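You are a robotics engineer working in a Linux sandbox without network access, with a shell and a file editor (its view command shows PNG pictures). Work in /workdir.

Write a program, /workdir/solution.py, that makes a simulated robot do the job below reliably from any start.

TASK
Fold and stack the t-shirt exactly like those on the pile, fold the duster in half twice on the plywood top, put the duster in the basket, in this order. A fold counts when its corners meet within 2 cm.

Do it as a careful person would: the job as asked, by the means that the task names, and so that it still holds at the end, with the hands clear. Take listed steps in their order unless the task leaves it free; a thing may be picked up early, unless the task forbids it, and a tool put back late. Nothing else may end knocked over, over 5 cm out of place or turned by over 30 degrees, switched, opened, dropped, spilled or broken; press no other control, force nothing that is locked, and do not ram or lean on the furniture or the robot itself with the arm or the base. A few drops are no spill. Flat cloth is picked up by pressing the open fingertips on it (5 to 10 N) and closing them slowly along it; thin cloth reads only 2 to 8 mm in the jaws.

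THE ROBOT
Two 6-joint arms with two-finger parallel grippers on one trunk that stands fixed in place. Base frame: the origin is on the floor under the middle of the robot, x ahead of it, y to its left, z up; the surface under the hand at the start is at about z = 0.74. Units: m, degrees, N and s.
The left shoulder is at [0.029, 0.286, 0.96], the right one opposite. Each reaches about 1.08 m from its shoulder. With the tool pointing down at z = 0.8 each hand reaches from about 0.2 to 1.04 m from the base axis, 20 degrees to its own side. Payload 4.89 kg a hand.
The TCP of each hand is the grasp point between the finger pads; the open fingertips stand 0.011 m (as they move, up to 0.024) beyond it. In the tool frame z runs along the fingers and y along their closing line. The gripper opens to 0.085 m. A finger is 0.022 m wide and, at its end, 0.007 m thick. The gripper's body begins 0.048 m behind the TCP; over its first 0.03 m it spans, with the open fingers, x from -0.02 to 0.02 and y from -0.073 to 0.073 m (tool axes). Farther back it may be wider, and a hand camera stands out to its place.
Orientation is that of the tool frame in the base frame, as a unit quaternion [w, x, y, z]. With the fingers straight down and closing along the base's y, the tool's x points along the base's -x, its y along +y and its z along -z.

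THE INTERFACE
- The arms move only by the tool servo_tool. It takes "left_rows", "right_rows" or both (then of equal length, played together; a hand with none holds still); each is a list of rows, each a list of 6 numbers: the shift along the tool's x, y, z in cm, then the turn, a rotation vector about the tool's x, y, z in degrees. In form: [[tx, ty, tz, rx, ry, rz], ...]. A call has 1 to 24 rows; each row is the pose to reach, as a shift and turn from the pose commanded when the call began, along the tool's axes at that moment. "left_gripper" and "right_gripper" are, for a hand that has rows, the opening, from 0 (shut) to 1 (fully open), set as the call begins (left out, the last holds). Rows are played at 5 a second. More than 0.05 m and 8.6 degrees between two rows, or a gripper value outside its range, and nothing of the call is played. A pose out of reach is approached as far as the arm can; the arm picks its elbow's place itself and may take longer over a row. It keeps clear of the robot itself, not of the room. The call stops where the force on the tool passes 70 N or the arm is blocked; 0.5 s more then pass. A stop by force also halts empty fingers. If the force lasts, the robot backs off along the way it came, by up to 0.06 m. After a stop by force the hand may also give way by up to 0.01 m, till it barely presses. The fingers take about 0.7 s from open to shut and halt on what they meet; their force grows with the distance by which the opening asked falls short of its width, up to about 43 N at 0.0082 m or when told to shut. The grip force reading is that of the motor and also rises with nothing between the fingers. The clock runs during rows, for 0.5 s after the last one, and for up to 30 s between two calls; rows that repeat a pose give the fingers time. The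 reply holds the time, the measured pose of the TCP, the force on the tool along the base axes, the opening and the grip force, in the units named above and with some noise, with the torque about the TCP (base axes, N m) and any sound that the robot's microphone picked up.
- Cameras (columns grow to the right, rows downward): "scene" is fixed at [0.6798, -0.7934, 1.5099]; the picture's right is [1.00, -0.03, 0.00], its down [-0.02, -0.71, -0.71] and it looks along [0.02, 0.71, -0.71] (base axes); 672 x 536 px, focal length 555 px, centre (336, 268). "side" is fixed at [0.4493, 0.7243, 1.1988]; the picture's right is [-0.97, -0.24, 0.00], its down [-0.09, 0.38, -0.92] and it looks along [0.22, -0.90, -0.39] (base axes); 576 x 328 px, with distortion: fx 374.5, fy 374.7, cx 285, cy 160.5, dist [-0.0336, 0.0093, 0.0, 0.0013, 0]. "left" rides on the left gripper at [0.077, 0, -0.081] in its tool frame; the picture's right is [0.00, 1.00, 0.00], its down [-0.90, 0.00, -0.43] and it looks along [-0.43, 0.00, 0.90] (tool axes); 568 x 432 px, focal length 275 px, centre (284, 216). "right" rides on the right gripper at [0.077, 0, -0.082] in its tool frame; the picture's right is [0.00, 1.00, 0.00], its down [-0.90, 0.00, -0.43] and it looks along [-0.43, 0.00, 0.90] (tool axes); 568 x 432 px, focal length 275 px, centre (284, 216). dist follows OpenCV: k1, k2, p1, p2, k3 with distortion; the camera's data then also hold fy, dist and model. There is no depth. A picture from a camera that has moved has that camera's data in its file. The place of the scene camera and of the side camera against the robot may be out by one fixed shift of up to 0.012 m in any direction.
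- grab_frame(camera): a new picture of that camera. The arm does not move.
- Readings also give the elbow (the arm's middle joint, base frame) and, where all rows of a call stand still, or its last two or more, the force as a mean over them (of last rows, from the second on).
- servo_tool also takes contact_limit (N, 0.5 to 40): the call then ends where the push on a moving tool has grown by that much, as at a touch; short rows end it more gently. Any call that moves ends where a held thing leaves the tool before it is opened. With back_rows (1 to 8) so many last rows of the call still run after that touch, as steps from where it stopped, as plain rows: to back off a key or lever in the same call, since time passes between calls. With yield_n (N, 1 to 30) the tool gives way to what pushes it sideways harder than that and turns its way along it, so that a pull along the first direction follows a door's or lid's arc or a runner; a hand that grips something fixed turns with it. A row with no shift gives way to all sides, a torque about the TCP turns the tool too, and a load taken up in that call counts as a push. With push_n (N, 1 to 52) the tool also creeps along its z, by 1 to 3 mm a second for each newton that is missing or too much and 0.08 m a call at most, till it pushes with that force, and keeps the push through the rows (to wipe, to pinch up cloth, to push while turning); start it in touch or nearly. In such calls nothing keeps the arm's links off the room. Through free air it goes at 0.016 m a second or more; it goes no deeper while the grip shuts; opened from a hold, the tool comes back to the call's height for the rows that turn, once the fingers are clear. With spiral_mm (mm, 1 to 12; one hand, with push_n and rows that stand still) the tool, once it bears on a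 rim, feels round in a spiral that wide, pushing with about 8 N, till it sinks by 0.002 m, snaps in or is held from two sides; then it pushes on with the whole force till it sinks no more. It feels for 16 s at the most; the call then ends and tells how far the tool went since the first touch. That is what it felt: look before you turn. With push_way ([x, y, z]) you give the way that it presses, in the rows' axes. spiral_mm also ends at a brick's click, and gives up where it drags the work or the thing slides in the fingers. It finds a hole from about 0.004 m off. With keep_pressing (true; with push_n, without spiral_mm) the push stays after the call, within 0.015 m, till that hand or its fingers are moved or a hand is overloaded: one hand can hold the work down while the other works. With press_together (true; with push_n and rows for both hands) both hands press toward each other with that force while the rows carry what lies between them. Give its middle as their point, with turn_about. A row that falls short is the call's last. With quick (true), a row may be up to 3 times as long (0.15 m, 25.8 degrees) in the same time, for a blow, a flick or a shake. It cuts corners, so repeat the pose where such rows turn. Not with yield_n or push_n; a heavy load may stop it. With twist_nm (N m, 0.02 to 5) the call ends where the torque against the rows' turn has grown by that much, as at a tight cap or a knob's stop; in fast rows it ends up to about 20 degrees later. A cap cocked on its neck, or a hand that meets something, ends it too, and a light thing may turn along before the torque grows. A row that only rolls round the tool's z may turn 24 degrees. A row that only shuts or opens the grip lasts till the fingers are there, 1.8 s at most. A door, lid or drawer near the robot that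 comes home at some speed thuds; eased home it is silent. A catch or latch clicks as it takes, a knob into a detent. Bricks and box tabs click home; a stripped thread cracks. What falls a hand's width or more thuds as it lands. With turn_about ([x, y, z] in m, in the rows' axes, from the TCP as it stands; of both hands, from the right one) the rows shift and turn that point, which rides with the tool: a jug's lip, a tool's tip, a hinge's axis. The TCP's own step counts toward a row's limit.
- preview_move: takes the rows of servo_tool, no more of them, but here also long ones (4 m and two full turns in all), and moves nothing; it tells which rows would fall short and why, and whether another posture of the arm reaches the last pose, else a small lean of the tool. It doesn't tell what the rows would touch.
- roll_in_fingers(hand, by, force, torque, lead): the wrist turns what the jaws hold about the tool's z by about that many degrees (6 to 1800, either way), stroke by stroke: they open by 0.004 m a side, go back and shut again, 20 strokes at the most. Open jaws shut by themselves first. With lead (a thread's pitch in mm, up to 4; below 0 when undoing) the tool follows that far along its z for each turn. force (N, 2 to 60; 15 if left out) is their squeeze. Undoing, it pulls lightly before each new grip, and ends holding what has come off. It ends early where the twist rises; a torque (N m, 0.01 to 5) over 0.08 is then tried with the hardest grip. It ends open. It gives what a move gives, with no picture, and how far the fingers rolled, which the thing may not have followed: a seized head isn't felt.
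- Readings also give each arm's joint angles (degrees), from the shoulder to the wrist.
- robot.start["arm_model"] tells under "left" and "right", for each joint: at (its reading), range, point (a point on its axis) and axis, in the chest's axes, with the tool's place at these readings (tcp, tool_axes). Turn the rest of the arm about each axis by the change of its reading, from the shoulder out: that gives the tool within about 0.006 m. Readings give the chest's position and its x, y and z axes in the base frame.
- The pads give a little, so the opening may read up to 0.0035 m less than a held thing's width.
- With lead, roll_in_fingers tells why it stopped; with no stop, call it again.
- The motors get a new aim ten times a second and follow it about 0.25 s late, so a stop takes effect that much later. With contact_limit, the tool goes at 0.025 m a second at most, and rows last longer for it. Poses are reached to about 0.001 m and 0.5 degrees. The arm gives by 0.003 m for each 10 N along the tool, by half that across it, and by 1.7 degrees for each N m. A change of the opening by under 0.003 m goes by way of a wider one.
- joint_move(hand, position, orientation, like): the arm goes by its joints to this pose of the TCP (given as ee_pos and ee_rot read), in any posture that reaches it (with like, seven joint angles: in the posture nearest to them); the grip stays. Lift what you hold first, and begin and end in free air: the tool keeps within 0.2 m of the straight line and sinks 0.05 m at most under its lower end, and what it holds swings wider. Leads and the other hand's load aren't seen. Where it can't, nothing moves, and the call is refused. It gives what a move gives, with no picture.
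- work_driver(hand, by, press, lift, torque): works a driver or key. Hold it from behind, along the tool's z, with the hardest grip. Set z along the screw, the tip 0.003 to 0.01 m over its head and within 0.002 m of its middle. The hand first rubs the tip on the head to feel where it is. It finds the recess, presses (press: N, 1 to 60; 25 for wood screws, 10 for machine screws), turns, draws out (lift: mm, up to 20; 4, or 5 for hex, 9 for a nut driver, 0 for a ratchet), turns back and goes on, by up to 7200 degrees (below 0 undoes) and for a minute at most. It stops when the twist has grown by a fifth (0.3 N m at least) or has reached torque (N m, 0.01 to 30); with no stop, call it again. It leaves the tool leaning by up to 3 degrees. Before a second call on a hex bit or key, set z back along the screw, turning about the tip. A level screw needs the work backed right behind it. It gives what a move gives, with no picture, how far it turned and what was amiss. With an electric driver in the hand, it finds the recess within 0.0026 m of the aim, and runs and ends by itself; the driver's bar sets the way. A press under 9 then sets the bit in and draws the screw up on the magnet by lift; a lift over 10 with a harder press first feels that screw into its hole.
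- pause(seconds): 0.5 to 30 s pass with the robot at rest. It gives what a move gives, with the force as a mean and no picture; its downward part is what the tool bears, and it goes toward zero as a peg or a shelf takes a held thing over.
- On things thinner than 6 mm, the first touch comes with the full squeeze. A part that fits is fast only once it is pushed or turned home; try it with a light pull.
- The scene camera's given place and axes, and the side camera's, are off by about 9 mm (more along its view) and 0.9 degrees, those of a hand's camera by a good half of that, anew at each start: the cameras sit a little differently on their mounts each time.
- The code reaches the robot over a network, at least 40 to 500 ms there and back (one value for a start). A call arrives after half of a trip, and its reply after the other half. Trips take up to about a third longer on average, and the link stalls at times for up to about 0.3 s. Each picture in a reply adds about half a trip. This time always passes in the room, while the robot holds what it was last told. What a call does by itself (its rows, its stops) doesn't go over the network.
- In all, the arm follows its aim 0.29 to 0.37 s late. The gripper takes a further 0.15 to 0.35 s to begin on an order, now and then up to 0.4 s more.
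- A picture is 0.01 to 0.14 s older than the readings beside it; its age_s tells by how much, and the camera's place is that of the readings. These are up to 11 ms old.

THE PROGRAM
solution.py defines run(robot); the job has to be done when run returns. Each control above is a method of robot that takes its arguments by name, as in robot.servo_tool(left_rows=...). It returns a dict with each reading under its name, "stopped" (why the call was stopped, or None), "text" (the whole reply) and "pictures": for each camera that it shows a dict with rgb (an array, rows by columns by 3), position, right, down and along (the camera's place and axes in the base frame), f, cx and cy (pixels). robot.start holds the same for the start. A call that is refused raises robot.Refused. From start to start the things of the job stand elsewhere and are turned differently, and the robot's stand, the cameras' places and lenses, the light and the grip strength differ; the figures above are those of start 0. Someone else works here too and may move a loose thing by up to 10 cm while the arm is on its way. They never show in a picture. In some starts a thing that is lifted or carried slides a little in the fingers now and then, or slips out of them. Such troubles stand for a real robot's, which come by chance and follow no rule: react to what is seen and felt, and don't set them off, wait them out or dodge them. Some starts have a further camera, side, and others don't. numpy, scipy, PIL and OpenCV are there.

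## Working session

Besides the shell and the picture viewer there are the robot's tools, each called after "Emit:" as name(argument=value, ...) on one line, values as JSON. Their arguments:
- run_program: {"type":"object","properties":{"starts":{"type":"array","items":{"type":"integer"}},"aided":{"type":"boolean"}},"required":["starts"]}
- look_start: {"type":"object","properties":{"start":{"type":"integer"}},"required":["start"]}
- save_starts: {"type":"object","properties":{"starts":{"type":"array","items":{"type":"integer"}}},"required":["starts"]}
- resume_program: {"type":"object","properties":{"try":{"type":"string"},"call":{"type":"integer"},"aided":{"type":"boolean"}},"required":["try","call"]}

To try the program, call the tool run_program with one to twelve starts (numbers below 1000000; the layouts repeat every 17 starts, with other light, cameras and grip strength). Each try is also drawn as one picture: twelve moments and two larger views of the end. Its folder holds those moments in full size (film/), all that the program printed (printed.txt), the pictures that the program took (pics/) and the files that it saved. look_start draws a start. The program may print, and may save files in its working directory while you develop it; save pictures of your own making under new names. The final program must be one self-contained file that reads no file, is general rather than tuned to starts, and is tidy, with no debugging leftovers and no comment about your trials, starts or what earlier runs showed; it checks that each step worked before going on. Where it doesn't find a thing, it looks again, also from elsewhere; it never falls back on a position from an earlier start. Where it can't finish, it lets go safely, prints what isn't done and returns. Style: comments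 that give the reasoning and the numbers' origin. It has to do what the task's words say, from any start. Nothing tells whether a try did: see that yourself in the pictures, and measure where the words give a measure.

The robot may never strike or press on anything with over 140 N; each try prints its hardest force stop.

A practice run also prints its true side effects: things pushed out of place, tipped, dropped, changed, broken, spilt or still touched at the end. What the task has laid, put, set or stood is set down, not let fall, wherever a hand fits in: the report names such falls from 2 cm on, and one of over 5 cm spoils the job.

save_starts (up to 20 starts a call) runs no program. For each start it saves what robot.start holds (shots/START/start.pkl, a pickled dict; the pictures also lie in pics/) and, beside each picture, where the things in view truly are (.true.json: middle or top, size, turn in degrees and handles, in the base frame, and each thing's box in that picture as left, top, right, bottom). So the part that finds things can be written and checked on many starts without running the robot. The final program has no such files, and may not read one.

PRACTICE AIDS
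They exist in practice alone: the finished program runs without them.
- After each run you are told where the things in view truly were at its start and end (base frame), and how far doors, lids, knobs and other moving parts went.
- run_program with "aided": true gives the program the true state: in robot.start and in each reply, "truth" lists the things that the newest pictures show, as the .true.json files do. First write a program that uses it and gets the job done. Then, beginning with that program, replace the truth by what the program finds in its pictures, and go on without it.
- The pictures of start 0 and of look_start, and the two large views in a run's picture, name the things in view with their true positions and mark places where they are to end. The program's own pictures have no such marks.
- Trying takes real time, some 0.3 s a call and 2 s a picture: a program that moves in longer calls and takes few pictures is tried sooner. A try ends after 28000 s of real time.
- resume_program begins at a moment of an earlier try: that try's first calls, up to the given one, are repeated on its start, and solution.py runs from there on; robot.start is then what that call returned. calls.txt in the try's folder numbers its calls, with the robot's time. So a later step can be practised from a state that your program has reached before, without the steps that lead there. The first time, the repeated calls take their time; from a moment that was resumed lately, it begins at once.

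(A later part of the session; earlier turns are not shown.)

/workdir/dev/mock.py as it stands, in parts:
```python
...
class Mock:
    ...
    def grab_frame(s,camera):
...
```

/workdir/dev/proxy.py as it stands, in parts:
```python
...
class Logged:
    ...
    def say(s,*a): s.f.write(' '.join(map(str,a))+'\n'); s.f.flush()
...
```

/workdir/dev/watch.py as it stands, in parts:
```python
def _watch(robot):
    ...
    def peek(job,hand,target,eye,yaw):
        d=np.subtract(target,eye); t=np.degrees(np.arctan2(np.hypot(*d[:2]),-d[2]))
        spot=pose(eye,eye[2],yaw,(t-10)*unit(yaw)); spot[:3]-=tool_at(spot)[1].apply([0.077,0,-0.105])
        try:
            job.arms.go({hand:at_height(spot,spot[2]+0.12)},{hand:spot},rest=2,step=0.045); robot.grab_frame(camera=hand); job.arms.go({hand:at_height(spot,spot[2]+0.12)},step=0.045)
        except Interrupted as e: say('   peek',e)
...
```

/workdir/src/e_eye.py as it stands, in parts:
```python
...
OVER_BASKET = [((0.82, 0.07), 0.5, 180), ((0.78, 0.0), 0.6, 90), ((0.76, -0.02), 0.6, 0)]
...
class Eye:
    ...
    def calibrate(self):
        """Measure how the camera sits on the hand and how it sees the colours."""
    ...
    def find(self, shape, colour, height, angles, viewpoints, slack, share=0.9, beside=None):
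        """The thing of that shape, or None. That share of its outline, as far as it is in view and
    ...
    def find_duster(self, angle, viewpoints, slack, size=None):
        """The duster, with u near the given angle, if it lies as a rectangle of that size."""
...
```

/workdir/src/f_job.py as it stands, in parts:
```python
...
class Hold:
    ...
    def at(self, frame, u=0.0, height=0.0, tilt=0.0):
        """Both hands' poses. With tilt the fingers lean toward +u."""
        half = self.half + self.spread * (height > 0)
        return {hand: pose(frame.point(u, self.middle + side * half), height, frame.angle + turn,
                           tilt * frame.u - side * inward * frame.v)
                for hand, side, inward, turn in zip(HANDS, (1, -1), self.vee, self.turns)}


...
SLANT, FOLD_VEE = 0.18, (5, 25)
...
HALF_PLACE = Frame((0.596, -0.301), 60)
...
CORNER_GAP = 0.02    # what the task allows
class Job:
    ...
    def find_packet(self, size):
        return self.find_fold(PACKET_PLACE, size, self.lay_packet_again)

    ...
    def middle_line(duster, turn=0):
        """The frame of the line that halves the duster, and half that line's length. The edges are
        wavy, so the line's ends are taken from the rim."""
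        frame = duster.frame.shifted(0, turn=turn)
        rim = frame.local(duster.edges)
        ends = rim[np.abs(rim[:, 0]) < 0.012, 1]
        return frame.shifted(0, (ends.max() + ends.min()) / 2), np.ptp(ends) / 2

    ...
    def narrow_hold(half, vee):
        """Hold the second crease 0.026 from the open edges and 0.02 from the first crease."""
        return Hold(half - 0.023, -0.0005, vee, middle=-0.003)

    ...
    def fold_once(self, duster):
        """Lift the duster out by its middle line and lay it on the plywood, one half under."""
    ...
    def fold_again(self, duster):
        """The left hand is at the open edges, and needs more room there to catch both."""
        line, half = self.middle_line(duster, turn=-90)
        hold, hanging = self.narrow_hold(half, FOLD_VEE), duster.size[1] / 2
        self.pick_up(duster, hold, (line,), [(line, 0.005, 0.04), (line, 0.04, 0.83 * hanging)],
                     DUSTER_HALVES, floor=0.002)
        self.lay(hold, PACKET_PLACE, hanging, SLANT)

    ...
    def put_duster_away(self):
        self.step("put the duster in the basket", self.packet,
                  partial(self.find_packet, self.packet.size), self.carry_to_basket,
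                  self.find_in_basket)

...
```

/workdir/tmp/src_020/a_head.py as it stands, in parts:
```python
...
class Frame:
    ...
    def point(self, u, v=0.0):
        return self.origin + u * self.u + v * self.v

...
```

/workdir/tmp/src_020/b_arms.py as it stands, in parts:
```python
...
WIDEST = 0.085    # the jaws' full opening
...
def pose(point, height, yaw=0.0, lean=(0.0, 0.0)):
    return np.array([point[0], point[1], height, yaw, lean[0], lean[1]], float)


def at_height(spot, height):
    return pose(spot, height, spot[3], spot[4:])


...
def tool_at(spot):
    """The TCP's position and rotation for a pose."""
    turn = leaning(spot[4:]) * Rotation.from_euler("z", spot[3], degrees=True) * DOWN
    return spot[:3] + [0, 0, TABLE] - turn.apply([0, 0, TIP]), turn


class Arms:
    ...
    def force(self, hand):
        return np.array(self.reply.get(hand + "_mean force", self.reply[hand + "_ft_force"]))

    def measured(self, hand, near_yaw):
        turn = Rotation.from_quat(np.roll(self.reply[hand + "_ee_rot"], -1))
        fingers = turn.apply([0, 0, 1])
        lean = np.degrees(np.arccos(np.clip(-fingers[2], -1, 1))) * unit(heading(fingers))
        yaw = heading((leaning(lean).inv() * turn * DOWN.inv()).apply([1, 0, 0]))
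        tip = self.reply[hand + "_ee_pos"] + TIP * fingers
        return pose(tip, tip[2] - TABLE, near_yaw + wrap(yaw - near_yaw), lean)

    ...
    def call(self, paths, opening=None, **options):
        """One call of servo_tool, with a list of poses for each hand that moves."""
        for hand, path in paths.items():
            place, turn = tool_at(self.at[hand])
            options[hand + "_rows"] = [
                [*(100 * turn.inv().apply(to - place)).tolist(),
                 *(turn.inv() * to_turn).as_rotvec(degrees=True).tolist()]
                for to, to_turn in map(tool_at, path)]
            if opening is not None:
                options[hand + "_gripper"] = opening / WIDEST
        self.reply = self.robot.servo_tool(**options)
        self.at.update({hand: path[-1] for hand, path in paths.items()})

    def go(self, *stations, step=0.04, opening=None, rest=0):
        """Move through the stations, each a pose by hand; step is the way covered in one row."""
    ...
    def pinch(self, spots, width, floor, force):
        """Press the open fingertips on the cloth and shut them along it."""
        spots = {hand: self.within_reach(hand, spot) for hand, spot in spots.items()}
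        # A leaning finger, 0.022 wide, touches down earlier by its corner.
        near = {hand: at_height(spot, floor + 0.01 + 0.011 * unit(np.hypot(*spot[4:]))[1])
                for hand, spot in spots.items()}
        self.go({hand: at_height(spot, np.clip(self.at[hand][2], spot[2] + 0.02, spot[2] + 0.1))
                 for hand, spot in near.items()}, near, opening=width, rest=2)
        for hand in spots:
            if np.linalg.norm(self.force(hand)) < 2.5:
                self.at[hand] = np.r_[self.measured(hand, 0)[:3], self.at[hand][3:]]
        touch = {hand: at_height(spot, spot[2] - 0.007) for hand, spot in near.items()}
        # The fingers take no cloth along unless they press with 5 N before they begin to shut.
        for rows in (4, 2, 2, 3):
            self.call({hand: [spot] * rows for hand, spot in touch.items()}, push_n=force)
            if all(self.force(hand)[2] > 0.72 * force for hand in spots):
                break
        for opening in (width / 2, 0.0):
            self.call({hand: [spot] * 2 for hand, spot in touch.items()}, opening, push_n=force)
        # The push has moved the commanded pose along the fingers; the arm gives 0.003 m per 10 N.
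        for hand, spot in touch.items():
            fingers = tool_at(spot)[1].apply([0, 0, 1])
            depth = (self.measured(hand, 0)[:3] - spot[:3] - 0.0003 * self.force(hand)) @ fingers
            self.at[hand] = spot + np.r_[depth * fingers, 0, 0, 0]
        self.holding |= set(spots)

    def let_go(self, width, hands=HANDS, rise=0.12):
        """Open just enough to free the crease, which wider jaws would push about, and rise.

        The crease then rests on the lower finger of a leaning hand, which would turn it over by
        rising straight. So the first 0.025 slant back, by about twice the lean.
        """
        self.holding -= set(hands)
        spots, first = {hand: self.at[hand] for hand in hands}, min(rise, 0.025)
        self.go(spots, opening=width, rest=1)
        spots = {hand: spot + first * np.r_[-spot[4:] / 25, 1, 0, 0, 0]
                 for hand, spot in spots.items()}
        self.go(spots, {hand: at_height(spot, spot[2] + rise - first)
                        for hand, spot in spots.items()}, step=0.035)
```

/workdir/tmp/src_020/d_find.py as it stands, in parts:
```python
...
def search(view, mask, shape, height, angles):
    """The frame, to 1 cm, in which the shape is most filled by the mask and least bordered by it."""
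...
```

```bash
cd /workdir && sed -n '/size \[0.124/,/size \[0.14/p' runs/022_start403/log.txt | cut -c1-210;  sed -n '/size \[0.124/,/size \[0.14/p' runs/022_start402/log.txt | cut -c1-210; sed -n '/size \[0.124/,/size \[0.14/p' runs/022_start400/log.txt | cut -c1-210; diff tmp/src_020/f_job.py src/f_job.py
```

```text
   find_duster: [0.585, -0.32] 59.1 size [0.124, 0.283] worst [0.002, 0.005, 0.006] gap 0.002
#39 [410s t=105.7] fold_again/pick_up/go | l [0.608, -0.282, 0.853] F[-0.3, 0.0, 0.3] o0.0852 | r [0.563, -0.358, 0.851] F[-0.5, -0.3, 0.0] o0.0851
#40 picture right
   has_moved: False
#41 [415s t=107.9] new/pinch/go | l [0.607, -0.283, 0.776] F[0.0, 0.0, -0.4] o0.0603 | r [0.562, -0.359, 0.776] F[-0.3, -0.6, -0.6] o0.0597
#42 [420s t=109.5] pick_up/new/pinch push | l [0.606, -0.285, 0.762] F[0.7, 0.9, 5.1] o0.0607 | r [0.564, -0.355, 0.763] F[-0.3, -0.8, 0.8] o0.0604
#43 [425s t=110.8] pick_up/new/pinch push | l [0.606, -0.285, 0.762] F[0.6, 1.8, 7.8] o0.061 | r [0.565, -0.355, 0.763] F[-0.9, -1.5, 7.5] o0.0607
#44 [430s t=112.1] pick_up/new/pinch push | l [0.606, -0.285, 0.762] F[-0.8, 0.5, 6.7] o0.0605 | r [0.565, -0.354, 0.763] F[-1.1, -1.4, 7.0] o0.0611
#45 [442s t=114.5] pick_up/new/pinch push | l [0.606, -0.285, 0.767] F[-1.7, 1.9, 8.4] o0.0283 | r [0.565, -0.355, 0.768] F[1.0, 0.1, 7.4] o0.0276
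#46 [456s t=116.9] pick_up/new/pinch shut | l [0.605, -0.285, 0.769] F[-2.8, -0.5, 7.1] o0.0096 | r [0.565, -0.355, 0.768] F[-1.2, 2.5, 12.0] o0.0035
   pinch: [0.0096, 0.0035]
#47 [468s t=118.8] pick_up/carry/go | l [0.637, -0.306, 0.878] F[-0.6, 0.0, 0.2] o0.0088 | r [0.597, -0.375, 0.88] F[0.3, 0.7, -0.6] o0.0035
#48 [488s t=121.9] draw_down/carry/go | l [0.763, -0.302, 0.919] F[-0.2, 0.1, -0.2] o0.0083 | r [0.73, -0.378, 0.924] F[0.4, 0.2, 0.2] o0.0035
#49 [513s t=126.1] draw_down/carry/go | l [0.542, -0.231, 0.774] F[0.9, -0.2, 1.9] o0.0083 | r [0.505, -0.299, 0.774] F[0.3, -0.5, 0.6] o0.0035
#50 [521s t=128.2] lay/let_go/go | l [0.542, -0.231, 0.773] F[-0.2, 0.6, 0.4] o0.0285 | r [0.505, -0.299, 0.773] F[0.1, -1.0, 0.1] o0.0275
#51 [526s t=130.0] lay/let_go/go | l [0.525, -0.21, 0.892] F[0.2, 0.5, -0.2] o0.0285 | r [0.473, -0.302, 0.893] F[-0.2, -0.5, -0.4] o0.0275
#52 [531s t=134.8] <genexpr>/picture_from/go | l [0.419, 0.33, 1.091] F[0.4, 0.3, 0.6] o0.0855 | r [0.627, -0.247, 0.945] F[1.1, -0.4, -0.4] o0.0847
#53 picture right
   find_duster: [0.584, -0.286] -23.4 size [0.141, 0.124] worst [0.005, 0.014, 0.022] gap 0.016
   find_duster: [0.592, -0.316] 56.7 size [0.124, 0.281] worst [0.001, 0.008, 0.012] gap 0.001
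#39 [424s t=109.8] fold_again/pick_up/go | l [0.61, -0.287, 0.851] F[-0.9, -0.2, 0.0] o0.0852 | r [0.562, -0.359, 0.852] F[-0.8, -0.1, 0.4] o0.0851
#40 picture right
   has_moved: False
#41 [428s t=111.8] new/pinch/go | l [0.612, -0.287, 0.773] F[-0.4, -0.1, -0.9] o0.0497 | r [0.564, -0.36, 0.778] F[0.6, 0.4, 0.1] o0.0505
#42 [434s t=113.4] pick_up/new/pinch push | l [0.61, -0.287, 0.763] F[0.1, 1.7, 8.6] o0.0508 | r [0.565, -0.356, 0.764] F[-0.2, -0.2, 1.1] o0.0505
#43 [439s t=114.6] pick_up/new/pinch push | l [0.61, -0.287, 0.763] F[0.0, 0.7, 7.1] o0.0508 | r [0.565, -0.355, 0.764] F[-0.7, -2.1, 7.5] o0.0509
#44 [449s t=117.0] pick_up/new/pinch push | l [0.61, -0.288, 0.767] F[0.3, -1.4, 6.3] o0.0226 | r [0.565, -0.356, 0.767] F[-0.6, 2.4, 8.8] o0.0229
#45 [485s t=123.0] pick_up/new/pinch shut | l [0.61, -0.288, 0.767] F[0.0, 0.9, 7.1] o0.0064 | r [0.566, -0.356, 0.767] F[1.1, 0.5, 7.5] o0.0078
   pinch: [0.0064, 0.0078]
#46 [494s t=124.8] pick_up/carry/go | l [0.641, -0.308, 0.879] F[-0.4, -0.5, -0.3] o0.0064 | r [0.6, -0.378, 0.878] F[0.2, 0.3, 0.5] o0.0044
#47 [509s t=127.8] draw_down/carry/go | l [0.771, -0.285, 0.919] F[0.2, -0.8, 0.5] o0.0061 | r [0.74, -0.363, 0.921] F[0.1, 0.7, -0.2] o0.0044
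#48 [529s t=131.8] draw_down/carry/go | l [0.544, -0.233, 0.773] F[0.2, -0.3, 0.1] o0.0061 | r [0.503, -0.302, 0.773] F[1.0, 0.2, 2.5] o0.0037
#49 [537s t=133.8] lay/let_go/go | l [0.544, -0.233, 0.773] F[0.0, -0.5, 0.0] o0.0278 | r [0.503, -0.301, 0.774] F[1.2, 0.0, 2.4] o0.0289
#50 [541s t=135.6] lay/let_go/go | l [0.52, -0.219, 0.891] F[0.6, -0.9, 0.1] o0.0278 | r [0.469, -0.312, 0.893] F[-0.5, -0.7, 0.5] o0.0283
#51 [545s t=140.4] <genexpr>/picture_from/go | l [0.419, 0.33, 1.092] F[-0.6, -1.6, -0.2] o0.0853 | r [0.627, -0.247, 0.946] F[-0.7, 0.7, 0.2] o0.0852
#52 picture right
   find_duster: [0.578, -0.293] -31.8 size [0.14, 0.124] worst [0.002, 0.013, 0.019] gap 0.008
   find_duster: [0.585, -0.32] 58.9 size [0.124, 0.284] worst [0.003, 0.004, 0.007] gap 0.002
#39 [463s t=108.1] fold_again/pick_up/go | l [0.604, -0.288, 0.852] F[1.1, -0.7, 0.3] o0.0851 | r [0.559, -0.361, 0.849] F[-0.5, 0.2, -0.6] o0.0851
#40 picture right
   has_moved: False
#41 [467s t=109.9] new/pinch/go | l [0.604, -0.287, 0.776] F[0.8, 0.5, 0.0] o0.0504 | r [0.56, -0.361, 0.775] F[-0.1, -0.3, 0.5] o0.0504
#42 [474s t=111.4] pick_up/new/pinch push | l [0.605, -0.288, 0.764] F[-0.1, 1.8, 8.5] o0.0509 | r [0.561, -0.36, 0.765] F[-0.3, -0.3, 3.2] o0.0504
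#43 [478s t=112.5] pick_up/new/pinch push | l [0.605, -0.288, 0.764] F[-0.3, 1.9, 8.3] o0.0509 | r [0.561, -0.359, 0.765] F[-0.8, -0.9, 4.7] o0.0504
#44 [483s t=113.7] pick_up/new/pinch push | l [0.605, -0.287, 0.764] F[0.1, 0.9, 6.2] o0.0506 | r [0.561, -0.359, 0.765] F[-1.5, 0.4, 5.6] o0.0504
#45 [493s t=116.2] pick_up/new/pinch push | l [0.605, -0.288, 0.767] F[1.3, -0.4, 7.3] o0.0216 | r [0.561, -0.359, 0.767] F[-2.3, 2.1, 8.4] o0.0227
#46 [520s t=121.1] pick_up/new/pinch shut | l [0.605, -0.288, 0.768] F[-0.6, -1.6, 5.5] o0.0064 | r [0.561, -0.359, 0.768] F[-1.4, -0.4, 10.0] o0.0037
   pinch: [0.0064, 0.0037]
#47 [529s t=122.8] pick_up/carry/go | l [0.635, -0.307, 0.879] F[0.3, -0.1, -0.6] o0.0061 | r [0.595, -0.381, 0.879] F[-0.1, -0.4, -0.5] o0.0038
#48 [546s t=125.7] draw_down/carry/go | l [0.751, -0.32, 0.92] F[0.3, -1.5, -0.2] o0.0061 | r [0.718, -0.4, 0.923] F[0.8, 0.0, 0.8] o0.0038
#49 [568s t=129.6] draw_down/carry/go | l [0.543, -0.231, 0.772] F[0.8, 0.1, 0.8] o0.0053 | r [0.502, -0.302, 0.772] F[0.5, 0.7, 0.7] o0.0038
#50 [576s t=131.6] lay/let_go/go | l [0.543, -0.231, 0.772] F[-0.7, 0.0, 1.0] o0.0286 | r [0.502, -0.302, 0.772] F[0.0, -0.3, -0.4] o0.0278
#51 [579s t=133.3] lay/let_go/go | l [0.523, -0.214, 0.891] F[-0.3, -0.3, 0.6] o0.0286 | r [0.467, -0.312, 0.892] F[0.2, 0.0, -0.1] o0.0278
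#52 [584s t=138.0] <genexpr>/picture_from/go | l [0.419, 0.331, 1.091] F[0.2, 1.0, 0.0] o0.0853 | r [0.627, -0.247, 0.947] F[-0.8, 0.2, 0.1] o0.0853
#53 picture right
   find_duster: [0.582, -0.294] -31.8 size [0.142, 0.124] worst [0.001, 0.004, 0.005] gap 0.008
33,35c33,35
< DUSTER_HALVES = Grip(0.05, 0.0018, 0.0095)    # the first crease takes the lower half along
< DUSTER_CREASE = Grip(0.04, 0.003, 0.0095, force=5)
< SKEW = 3.0
---
> DUSTER_HALVES = Grip(0.05, 0.0018, 0.012)    # the first crease takes the lower half along
> DUSTER_CREASE = Grip(0.04, 0.0018, 0.014, force=5)
> SLANT, FOLD_VEE = 0.18, (5, 25)
41,45c41,44
< # Where the duster's first crease goes: clear of the pile, and askew so that both arms reach the
< # second crease from its two ends.
< DUSTER_PLACE = Frame((0.565, -0.355), 60)
< # The gap between corners that is worth a repair, and the task's 0.02 with the measure's own error.
< NEAT, PASSABLE = 0.016, 0.023
---
> # Where the duster is folded: clear of the pile, and askew so that the arms reach both creases.
> HALF_PLACE = Frame((0.596, -0.301), 60)
> PACKET_PLACE = HALF_PLACE.shifted(0, turn=-90)
> CORNER_GAP = 0.02    # what the task allows
53c52
<         self.pile = self.basket = self.packet = self.second_crease = None
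---
>         self.pile = self.basket = self.packet = None
212c211
<         strip, pile = shirt.frame, self.pile.frame
---
>         strip, pile = shirt.frame.shifted(0.009), self.pile.frame
218,220c217,219
<         self.carry(hold, (halfway, 0, 0.43), (pile, 0.385, 0.41), step=0.035)
<         self.carry(hold, (pile, 0.376, PILE_TOP + 0.32), (pile, 0.126, PILE_TOP + 0.085, 8),
<                    (pile, 0.031, PILE_TOP + 0.022, 15), step=0.03)
---
>         self.carry(hold, (halfway, 0, 0.43), (pile, 0.435, 0.42), step=0.035)
>         self.carry(hold, (pile, 0.42, PILE_TOP + 0.33), (pile, 0.147, PILE_TOP + 0.085, 8),
>                    (pile, 0.036, PILE_TOP + 0.022, 15), step=0.03)
229c228,229
<     # Once it is folded, the u of its frame points away from the last crease.
---
>     # Once it is folded, the u of its frame points away from the last crease. Folded twice it is a
>     # packet, with both halves of the first crease along its side toward -v.
237c237
<         find_half = partial(self.find_fold, DUSTER_PLACE, (length / 2, width))
---
>         find_half = partial(self.find_fold, HALF_PLACE, (length / 2, width))
239d238
<         self.second_crease = DUSTER_PLACE.shifted(length / 4, turn=-90).shifted(-0.085)
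243,244c242,243
<     def find_fold(self, crease, size, lay_again=None, limits=(), yaw=DUSTER_PLACE.angle):
<         """The duster, folded to that size and laid from about that crease on, if its corners meet.
---
>     def find_fold(self, place, size, lay_again=None, yaw=HALF_PLACE.angle):
>         """The duster, folded to that size and lying about at that place, if its corners meet.
246,247c245,246
<         Layers that hang from their crease fall into line by themselves. So for each of the limits
<         that the corners' gap is over, the duster is taken up and laid again.
---
>         Layers that hang from their crease fall into line by themselves, so a packet that is untidy
>         is laid again. In the end 0.003 is allowed for the error of measuring.
249,251c248,249
<         middle = crease.point(size[0] / 2)
<         viewpoints = [(middle, 0.3, yaw), (middle, 0.45, yaw), (middle, 0.55, 0)]
<         find = partial(self.eye.find_duster, crease.angle, viewpoints, 0.05, size)
---
>         viewpoints = [(place.origin, 0.3, yaw), (place.origin, 0.45, yaw), (place.origin, 0.55, 0)]
>         find = partial(self.eye.find_duster, place.angle, viewpoints, 0.05, size)
253,254c251,252
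<         for limit in limits:
<             if duster and duster.corner_gap() > limit:
---
>         for _ in range(2):
>             if lay_again and duster and duster.corner_gap() > CORNER_GAP:
261c259
<         return duster if duster and duster.corner_gap() < PASSABLE else None
---
>         return duster if duster and duster.corner_gap() < CORNER_GAP + 0.003 else None
264c262
<         return self.find_fold(self.second_crease, size, self.lay_packet_again, (NEAT, PASSABLE))
---
>         return self.find_fold(PACKET_PLACE, size, self.lay_packet_again)
276,277c274,281
<     def narrow_hold(half):
<         return Hold(half - 0.023, -0.0005, vee=(15, 15), middle=-0.003)
---
>     def narrow_hold(half, vee):
>         """Hold the second crease 0.026 from the open edges and 0.02 from the first crease."""
>         return Hold(half - 0.023, -0.0005, vee, middle=-0.003)
> 
>     def draw_down(self, hold, crease, slant, first, *others):
>         """Take the hands through stations toward the crease, slanting in from its +v side."""
>         def station(u, height, tilt):
>             return crease.shifted(0, slant * u), u, height, tilt
279,280c283,287
<     def lay(self, hold, crease, hanging):
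<         """Lay down what hangs so that it ends at that crease, with the rest toward +u.
---
>         self.carry(hold, station(*first), step=0.03, rest=5)    # a second to stop swinging
>         self.carry(hold, *(station(*other) for other in others), step=0.02)
> 
>     def lay(self, hold, place, hanging, slant=0.0):
>         """Lay down what hangs, with its middle at that place and its crease toward -u.
285,288c292,294
<         self.carry(hold, (crease, 1.6 * hanging, hanging + 0.02), step=0.03, rest=5)
<         self.carry(hold, (crease, 1.35 * hanging, 0.9 * hanging, TILT / 2),
<                    (crease, 0.35 * hanging, 0.28 * hanging, TILT), (crease, 0, 0.013, TILT),
<                    step=0.02)
---
>         self.draw_down(hold, place.shifted(-hanging / 2), slant, (1.6 * hanging, hanging + 0.02, 0),
>                        (1.35 * hanging, 0.9 * hanging, TILT / 2),
>                        (0.35 * hanging, 0.28 * hanging, TILT), (0, 0.013, TILT))
298,300c304,305
<         self.carry(hold, (line.toward(DUSTER_PLACE.shifted(1.6 * hanging), 0.8), 0, clear),
<                    step=0.035)
<         self.lay(hold, DUSTER_PLACE, hanging)
---
>         self.carry(hold, (line.toward(HALF_PLACE.shifted(hanging), 0.8), 0, clear), step=0.035)
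>         self.lay(hold, HALF_PLACE, hanging)
303,304c308,310
<         line, half = self.middle_line(duster, turn=SKEW - 90)
<         hold, hanging = self.narrow_hold(half), duster.size[1] / 2
---
>         """The left hand is at the open edges, and needs more room there to catch both."""
>         line, half = self.middle_line(duster, turn=-90)
>         hold, hanging = self.narrow_hold(half, FOLD_VEE), duster.size[1] / 2
307c313
<         self.lay(hold, self.second_crease, hanging)
---
>         self.lay(hold, PACKET_PLACE, hanging, SLANT)
309c315
<     def take_by_crease(self, duster, floor=0.0):
---
>     def take_packet(self, duster, floor=0.0):
313c319
<         hold, rim = self.narrow_hold(duster.size[1] / 2), duster.frame.local(duster.edges)
---
>         hold, rim = self.narrow_hold(duster.size[1] / 2, (15, 15)), duster.frame.local(duster.edges)
324,325c330,331
<         hold, _ = self.take_by_crease(duster)
<         self.lay(hold, self.second_crease, duster.size[0])
---
>         hold, _ = self.take_packet(duster)
>         self.lay(hold, PACKET_PLACE, duster.size[0], SLANT)
332,335d337
<     def crease_in_basket(self):
<         """A little past the middle, so that the leaning hands stay clear of the near rim."""
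<         return self.basket.frame.shifted(0.015 - self.packet.size[0] / 2)
< 
343,345c345,347
<         hold, crease = self.take_by_crease(duster)
<         self.carry(hold, (crease, 0.12, clear), (self.crease_in_basket(), 0.085, clear, 15),
<                    step=0.035, rest=2)
---
>         hold, crease = self.take_packet(duster)
>         self.carry(hold, (crease, 0.12, clear), (self.basket.frame, 0.03, clear, 15), step=0.035,
>                    rest=2)
348c350
<             self.lay(hold, crease, hanging)
---
>             self.lay(hold, PACKET_PLACE, hanging, SLANT)
353,357c355,359
<         """As on the plywood, but with the shorter run and the smaller tilt that there is room for."""
<         crease = self.crease_in_basket()
<         self.carry(hold, (crease, 0.15, hanging + 0.03, 20), step=0.03, rest=4)
<         self.carry(hold, (crease, 0.135, 0.85 * hanging, 20), (crease, 0.035, 0.04, 20),
<                    (crease, 0.003, 0.018, 15), step=0.02)
---
>         """As on the plywood, but with the shorter run and the smaller tilt that there is room for.
>         It ends a little past the middle, so that the leaning hands stay clear of the near rim."""
>         self.draw_down(hold, self.basket.frame.shifted(0.018 - hanging / 2), SLANT,
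>                        (0.147, hanging + 0.03, 20), (0.132, 0.85 * hanging, 20), (0.032, 0.04, 20),
>                        (0, 0.018, 15))
361c363
<         hold, _ = self.take_by_crease(duster, BASKET_FLOOR)
---
>         hold, _ = self.take_packet(duster, BASKET_FLOOR)
365,366c367
<         duster = self.find_fold(self.crease_in_basket(), self.packet.size,
<                                 self.lay_in_basket_again, (PASSABLE,), yaw=180)
---
>         duster = self.find_fold(self.basket.frame, self.packet.size, self.lay_in_basket_again, 180)
```

```bash
cd /workdir && python3 - <<'E'
import glob,re
for d in sorted(glob.glob('runs/01[6-9]_start*')+glob.glob('runs/02[0-2]_start*')):
    L=open(d+'/log.txt').read().split('\n')
    for i,l in enumerate(L):
        if re.search(r'fold_again/pick_up/go',l):
            out=[]
            for m in L[i+1:i+30]:
                if 'pinch:' in m: out.append(m.strip())
                if 'carry' in m: out.append('/'.join(re.findall(r' o([\d.]+)',m)))
                if 'find_duster' in m: out.append(m[m.find('worst'):]); break
            print(d[5:],*out)
E
```

```text
016_start205 pinch: {'left': 0.0074, 'right': 0.0033} worst [0.002, 0.007, 0.011]
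016_start205 worst [0.002, 0.007, 0.011]
016_start206 pinch: {'left': 0.0034, 'right': 0.0025} pinch: {'right': 0.0068} worst [0.003, 0.009, 0.012]
016_start206 worst [0.003, 0.009, 0.012]
016_start207 pinch: {'left': 0.0069, 'right': 0.0032} worst [0.002, 0.007, 0.011]
016_start207 worst [0.002, 0.007, 0.011]
018_start238 pinch: [0.0027, 0.0015] pinch: [0.002, 0.0044] pinch: [0.0037, 0.0041]
018_start33 pinch: [0.0075, 0.0072] 0.0065/0.006 0.0065/0.006 0.0065/0.006 worst [0.002, 0.004, 0.008]
018_start76 pinch: [0.0033, 0.0056] pinch: [0.0041, 0.0056] pinch: [0.004, 0.0056]
018_start76 pinch: [0.0037, 0.0021] pinch: [0.0041, 0.005] pinch: [0.0039, 0.005]
018_start83 pinch: [0.0068, 0.0042] 0.0029/0.0042 0.0029/0.0042 0.0029/0.0042 worst [0.002, 0.004, 0.006]
019_start308 pinch: [0.0053, 0.0035] 0.0053/0.0035 0.0053/0.0035 0.0053/0.0042 worst [0.001, 0.004, 0.007]
019_start313 pinch: [0.0069, 0.0038] 0.0065/0.0038 0.006/0.0038 0.0065/0.0038 worst [0.002, 0.003, 0.006]
020_start324 pinch: [0.0067, 0.0069] 0.0047/0.0034 0.0047/0.0034 0.0047/0.0039 worst [0.002, 0.004, 0.011] gap 0.019
020_start326 pinch: [0.0072, 0.0028] 0.007/0.0028 0.0063/0.0028 0.0069/0.0028 worst [0.003, 0.007, 0.009] gap 0.016
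020_start327 pinch: [0.0066, 0.0042] 0.0066/0.0042 0.0063/0.0042 0.0063/0.0042 worst [0.003, 0.006, 0.009] gap 0.014
020_start333 pinch: [0.005, 0.0055] 0.005/0.0055 0.005/0.0055 0.005/0.0055 worst [0.002, 0.005, 0.007] gap 0.013
021_start353 pinch: [0.005, 0.0064] 0.0048/0.0032 0.0045/0.0032 0.0045/0.004 worst [0.002, 0.006, 0.009] gap 0.027
021_start355 pinch: [0.007, 0.0069] 0.007/0.0061 0.0068/0.0061 0.0068/0.0055 worst [0.001, 0.004, 0.008] gap 0.019
021_start356 pinch: [0.0025, 0.0061] 0.0025/0.0033 0.0025/0.0033 0.0025/0.0033 worst [0.005, 0.017, 0.032] gap 0.038
021_start358 pinch: [0.0049, 0.0037] 0.0033/0.0037 0.0029/0.0037 0.0029/0.0035 worst [0.003, 0.005, 0.007] gap 0.022
022_start400 pinch: [0.0064, 0.0037] 0.0061/0.0038 0.0061/0.0038 0.0053/0.0038 worst [0.001, 0.004, 0.005] gap 0.008
022_start401 pinch: [0.0062, 0.0061] 0.005/0.0035 0.005/0.0035 0.005/0.0035 worst [0.002, 0.006, 0.009] gap 0.016
022_start402 pinch: [0.0064, 0.0078] 0.0064/0.0044 0.0061/0.0044 0.0061/0.0037 worst [0.002, 0.013, 0.019] gap 0.008
022_start403 pinch: [0.0096, 0.0035] 0.0088/0.0035 0.0083/0.0035 0.0083/0.0035 worst [0.005, 0.014, 0.022] gap 0.016
```

```bash
cd /workdir && cp -r src tmp/src_022 && python3 - <<'E'
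s=open('src/b_arms.py').read()
old=s[s.index("        for opening in (width / 2, 0.0):"):s.index("    def let_go(")]
new='''        self.slide_fingers(touch, (width / 2, 0.0), force)
        self.holding |= set(spots)

    def undo_pinch(self, hands, width, force):
        """Open the fingers while they press, which draws the pleat between them flat again. Their
        tips draw back as they part, so it takes small steps to keep them on the cloth."""
        self.holding -= set(hands)
        self.slide_fingers({hand: self.at[hand] for hand in hands},
                           width * np.array([0.35, 0.6, 0.8, 1]), force)
        self.go({hand: at_height(self.at[hand], 0.025) for hand in hands})

    def slide_fingers(self, spots, openings, force):
        for opening in openings:
            self.call({hand: [spot] * 2 for hand, spot in spots.items()}, opening, push_n=force)
        # The push has moved the commanded pose along the fingers; the arm gives 0.003 m per 10 N.
        for hand, spot in spots.items():
            fingers = tool_at(spot)[1].apply([0, 0, 1])
            depth = (self.measured(hand, 0)[:3] - spot[:3] - 0.0003 * self.force(hand)) @ fingers
            self.at[hand] = spot + np.r_[depth * fingers, 0, 0, 0]

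'''
s=s.replace(old,new)
s=s.replace("options[hand + \"_gripper\"] = opening / WIDEST","options[hand + \"_gripper\"] = float(opening / WIDEST)")
open('src/b_arms.py','w').write(s)
E
cat > dev/e9.py <<'E'

# pinch / undo statistics on the half-folded duster
def drag_away(A):
    g=np.array([0.55,-0.74])
    A.go({'right':pose(g,0.15,90)}); A.pinch({'right':pose(g,0,90)},0.04,0,7)
    A.holding=set(); A.go({'right':pose(g+[0,-0.05],0.05,90)},{'right':pose((0.5,-1.1),0.1,90)},step=0.045); A.let_go(0.05,['right'],0.2)
def experiment(robot):
    J=Job(robot); n=robot.number; G=globals(); A=J.arms
    G.update(SLANT=0.1,FOLD_VEE=(5,22),CORNER_GAP=0.1)
    J.eye.calibrate(); drag_away(J.arms)
    flat=J.eye.find_duster(0,OVER_BASKET,0.016); length,width=flat.size
    J.fold_once(flat); find_half=partial(J.find_fold,HALF_PLACE,(length/2,width)); half=find_half()
    def cycle(half,w,f,undo=True):
        line,h=J.middle_line(half,turn=-90); hold=J.narrow_hold(h,FOLD_VEE); spots=hold.at(line)
        A.go(*({k:at_height(s,z) for k,s in spots.items()} for z in(0.17,0.09)),opening=0.05,rest=1)
        robot.say('   cycle',w,f)
        A.pinch({'left':spots['left']},w,0.002,f); down=A.at['left'].copy(); A.holding.clear()
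        A.go({'left':at_height(down,0.025)},rest=1); robot.grab_frame(camera='left'); robot.say('   lifted',A.opening('left'))
        A.go({'left':down},rest=1); A.undo_pinch(['left'],w,7); A.go({k:at_height(s,0.15) for k,s in spots.items()})
        return find_half() or half
    for w,f in {0:[(0.05,2.5),(0.05,7)],1:[(0.03,7),(0.05,7)],2:[(0.04,4),(0.05,10)],3:[(0.05,7),(0.05,7)]}[n%4]:
        half=cycle(half,w,f)
    J.fold_again(half); J.packet=J.find_packet((width/2,length/2))
    P=J.packet.frame; peek(J,'right',(*P.point(0.06,0),0.0),(*P.point(0.06,-0.2),0.2),P.angle+90)
    J.put_duster_away(); print('all done')
def run(robot):
    robot=Logged(robot); _watch(robot)
    try: experiment(robot)
    except Exception:
        import traceback; robot.say('      !!',traceback.format_exc()[-900:]); print('crashed, see log')
E
dev/build.sh dev/proxy.py dev/peek.py dev/watch.py dev/e9.py && python3 dev/m8.py 8 2>&1 | tail -30; cat dev/m8.py
```

```text
built
      1 arms: 0.024 w1-upper [-7,
      1 arms: 0.024 w1-upper [60,
      1 range right: [-11. 11.
      2 low right: cam z0.796
      3 low right: cam z0.803
all done
time 199 calls 85
"""duster experiments through the mock: python3 dev/m8.py start"""
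import os,sys,json,glob; sys.path.insert(0,'/workdir/dev'); from mock import *
exec(open('/workdir/solution.py').read())
n=int(sys.argv[1]); os.makedirs(f'/workdir/tmp/mock_start{n}',exist_ok=True); os.chdir(f'/workdir/tmp/mock_start{n}')
find_mount=lambda *a:np.zeros(6)
T={t['name']:t for c in('scene',) for t in json.load(open(f'/workdir/shots/{n}/pics/000_{c}.true.json'))['things']}
k=Frame(T['wash basket']['top'][:2],T['wash basket']['yaw']+90)
W=dict(duster=(k,rectangle(0.254,0.29),0.006)); O=(235,130,80); B=(60,100,190); PILE=Frame((0.25,0.091),0)
def paint(m): return [(PILE.world(FOLDED_SHIRT),0.04,O),(k.world(BASKET),RIM,(200,200,200)),(Frame((0.6,-0.6),90).world(STRIP),0.003,O)]+[(W['duster'][0].world(W['duster'][1]),W['duster'][2],B)]
m=Mock(n,paint); old=Arms.let_go; cnt=[0]
def let_go(A,width,hands=HANDS,rise=0.12):
    l,r=A.at['left'][:2],A.at['right'][:2]; F=Frame((l+r)/2,heading(l-r)-90)
    if len(hands)==2 and rise>0.05:
        W['duster']=(F.shifted(0.06),rectangle(0.127,0.29),0.006) if np.linalg.norm(l-r)>0.15 else (F.shifted(0.07),rectangle(0.145,0.127),0.006)
    old(A,width,hands,rise)
Arms.let_go=let_go; m.held=lambda h:0.006
run(m); print('time',round(m.t),'calls',m.n)
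os.system(r"grep -B1 -A12 'Traceback' log.txt; grep -B1 '!!' log.txt | grep -v '^--' | sed -E 's/ F\[[^]]*\]//g; s/(\.[0-9]{3})[0-9]+/\1/g; s/\.0,/,/g; s/ o0\.[0-9]+//g' | cut -c1-170 | grep -v '^#' | awk '{print $2,$3,$4,$5}' | sort | uniq -c | sort -k3 | head -12")
```

Emit:
run_program(starts=[404,405,406,407])

```text
start 404: the program ran to its end; ended at 259 s after 109 calls; force stops 0; side effects: none; picture: runs/023_start404/film.png
truly, at the start (base frame, m): orange t-shirt middle [0.593, -0.445, 0.742]; duster middle [0.804, 0.083, 0.745]; plywood top top [0.63, -0.675, 0.74], turned -90.0 degrees; wash basket top [0.805, 0.082, 0.744], turned -89.0 degrees; basket middle [0.805, 0.082, 0.767], turned -89.0 degrees; folded orange t-shirt middle [0.434, 0.091, 0.769], turned -89.0 degrees; folded orange t-shirt middle [0.451, 0.096, 0.749], turned -91.0 degrees
truly, at the end (base frame, m): orange t-shirt middle [0.539, -0.805, 0.746]; duster middle [0.809, 0.079, 0.753]; plywood top top [0.63, -0.675, 0.74], turned -90.0 degrees; wash basket top [0.805, 0.082, 0.744], turned -89.0 degrees; light switch rocker middle [1.034, 0.0, 1.193], turned to 7.0 degrees (shut -7.0, open 7.0); basket middle [0.805, 0.082, 0.767], turned -89.0 degrees; folded orange t-shirt middle [0.434, 0.091, 0.769], turned -89.0 degrees; folded orange t-shirt middle [0.451, 0.096, 0.749], turned -91.0 degrees
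truly, parts that move: green flat box left side turns from 90 (shut) to 0 (open) degrees: 0 at the start, 0 to 0 on the way, 0 at the end; green flat box left back ear turns from 90 (shut) to 0 (open) degrees: 0 at the start, 0 to 0 on the way, 0 at the end; green flat box left lid wing turns from 90 (shut) to 0 (open) degrees: 0 at the start, 0 to 0 on the way, 0 at the end; green flat box back wall turns from 90 (shut) to 0 (open) degrees: -0 at the start, -0 to -0 on the way, -0 at the end; green flat box lid turns from 90 (shut) to 0 (open) degrees: 0 at the start, 0 to 0 on the way, 0 at the end; green flat box lid flap turns from 90 (shut) to 0 (open) degrees: 0 at the start, 0 to 0 on the way, 0 at the end; light switch rocker turns from -7 (shut) to 7 (open) degrees: 7 at the start, 7 to 7 on the way, 7 at the end
all done

start 405: the program ran to its end; ended at 251 s after 108 calls; force stops 0; side effects: none; picture: runs/023_start405/film.png
truly, at the start (base frame, m): orange t-shirt middle [0.596, -0.475, 0.742]; duster middle [0.817, 0.082, 0.745]; plywood top top [0.63, -0.675, 0.74], turned -90.0 degrees; wash basket top [0.818, 0.081, 0.744], turned -91.0 degrees; folded orange t-shirt middle [0.434, 0.091, 0.769], turned -89.0 degrees; folded orange t-shirt middle [0.451, 0.096, 0.749], turned -91.0 degrees; basket middle [0.818, 0.081, 0.767], turned -91.0 degrees
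truly, at the end (base frame, m): orange t-shirt middle [0.539, -0.831, 0.746]; duster middle [0.825, 0.073, 0.753]; plywood top top [0.63, -0.675, 0.74], turned -90.0 degrees; wash basket top [0.818, 0.081, 0.744], turned -91.0 degrees; light switch rocker middle [1.034, 0.0, 1.193], turned to 7.0 degrees (shut -7.0, open 7.0); basket middle [0.818, 0.081, 0.767], turned -91.0 degrees; folded orange t-shirt middle [0.434, 0.091, 0.769], turned -89.0 degrees; folded orange t-shirt middle [0.451, 0.096, 0.749], turned -91.0 degrees
truly, parts that move: green flat box left side turns from 90 (shut) to 0 (open) degrees: 0 at the start, 0 to 0 on the way, 0 at the end; green flat box left back ear turns from 90 (shut) to 0 (open) degrees: 0 at the start, 0 to 0 on the way, 0 at the end; green flat box left front ear turns from 90 (shut) to 0 (open) degrees: -0 at the start, -0 to -0 on the way, -0 at the end; green flat box left lid wing turns from 90 (shut) to 0 (open) degrees: 0 at the start, 0 to 0 on the way, 0 at the end; green flat box back wall turns from 90 (shut) to 0 (open) degrees: -0 at the start, -0 to -0 on the way, -0 at the end; green flat box front wall turns from 90 (shut) to 0 (open) degrees: -0 at the start, -0 to -0 on the way, -0 at the end; green flat box lid turns from 90 (shut) to 0 (open) degrees: 0 at the start, 0 to 0 on the way, 0 at the end; green flat box wall top turns from 90 (shut) to 0 (open) degrees: -0 at the start, -0 to -0 on the way, -0 at the end
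all done

start 406: the program ran to its end; ended at 268 s after 108 calls; force stops 0; side effects: none; picture: runs/023_start406/film.png
truly, at the start (base frame, m): orange t-shirt middle [0.597, -0.475, 0.742]; duster middle [0.784, 0.099, 0.745]; plywood top top [0.63, -0.675, 0.74], turned -90.0 degrees; wash basket top [0.785, 0.097, 0.744], turned -90.0 degrees; folded orange t-shirt middle [0.433, 0.091, 0.769], turned -89.0 degrees; folded orange t-shirt middle [0.451, 0.096, 0.749], turned -91.0 degrees; basket middle [0.785, 0.097, 0.767], turned -90.0 degrees
truly, at the end (base frame, m): orange t-shirt middle [0.542, -0.828, 0.747]; duster middle [0.774, 0.096, 0.752]; plywood top top [0.63, -0.675, 0.74], turned -90.0 degrees; wash basket top [0.785, 0.097, 0.744], turned -90.0 degrees; light switch rocker middle [1.034, 0.0, 1.193], turned to 7.0 degrees (shut -7.0, open 7.0); basket middle [0.785, 0.097, 0.767], turned -90.0 degrees; folded orange t-shirt middle [0.433, 0.091, 0.769], turned -89.0 degrees; folded orange t-shirt middle [0.451, 0.096, 0.749], turned -91.0 degrees
truly, parts that move: green flat box left side turns from 90 (shut) to 0 (open) degrees: 0 at the start, 0 to 0 on the way, 0 at the end; green flat box left back ear turns from 90 (shut) to 0 (open) degrees: 0 at the start, 0 to 0 on the way, 0 at the end; green flat box left front ear turns from 90 (shut) to 0 (open) degrees: -0 at the start, -0 to -0 on the way, -0 at the end; green flat box left lid wing turns from 90 (shut) to 0 (open) degrees: 0 at the start, 0 to 0 on the way, 0 at the end; green flat box back wall turns from 90 (shut) to 0 (open) degrees: -0 at the start, -0 to -0 on the way, -0 at the end; green flat box front wall turns from 90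 (shut) to 0 (open) degrees: -0 at the start, -0 to -0 on the way, -0 at the end; green flat box lid turns from 90 (shut) to 0 (open) degrees: 0 at the start, 0 to 0 on the way, 0 at the end; green flat box inner wall turns from 90 (shut) to 0 (open) degrees: 0 at the start, 0 to 0 on the way, 0 at the end
all done

start 407: the program ran to its end; ended at 280 s after 109 calls; force stops 0; side effects: none; picture: runs/023_start407/film.png
truly, at the start (base frame, m): orange t-shirt middle [0.598, -0.475, 0.742]; duster middle [0.784, 0.099, 0.745]; plywood top top [0.63, -0.675, 0.74], turned -90.0 degrees; wash basket top [0.785, 0.097, 0.744], turned -90.0 degrees; folded orange t-shirt middle [0.433, 0.091, 0.769], turned -89.0 degrees; folded orange t-shirt middle [0.451, 0.096, 0.749], turned -91.0 degrees
truly, at the end (base frame, m): orange t-shirt middle [0.539, -0.834, 0.746]; duster middle [0.79, 0.086, 0.749]; plywood top top [0.63, -0.675, 0.74], turned -90.0 degrees; wash basket top [0.785, 0.097, 0.744], turned -90.0 degrees; light switch rocker middle [1.034, 0.0, 1.193], turned to 7.0 degrees (shut -7.0, open 7.0); basket middle [0.785, 0.097, 0.767], turned -90.0 degrees; folded orange t-shirt middle [0.433, 0.091, 0.769], turned -89.0 degrees; folded orange t-shirt middle [0.451, 0.096, 0.749], turned -91.0 degrees
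truly, parts that move: light switch rocker turns from -7 (shut) to 7 (open) degrees: 7 at the start, 7 to 7 on the way, 7 at the end
all done
```

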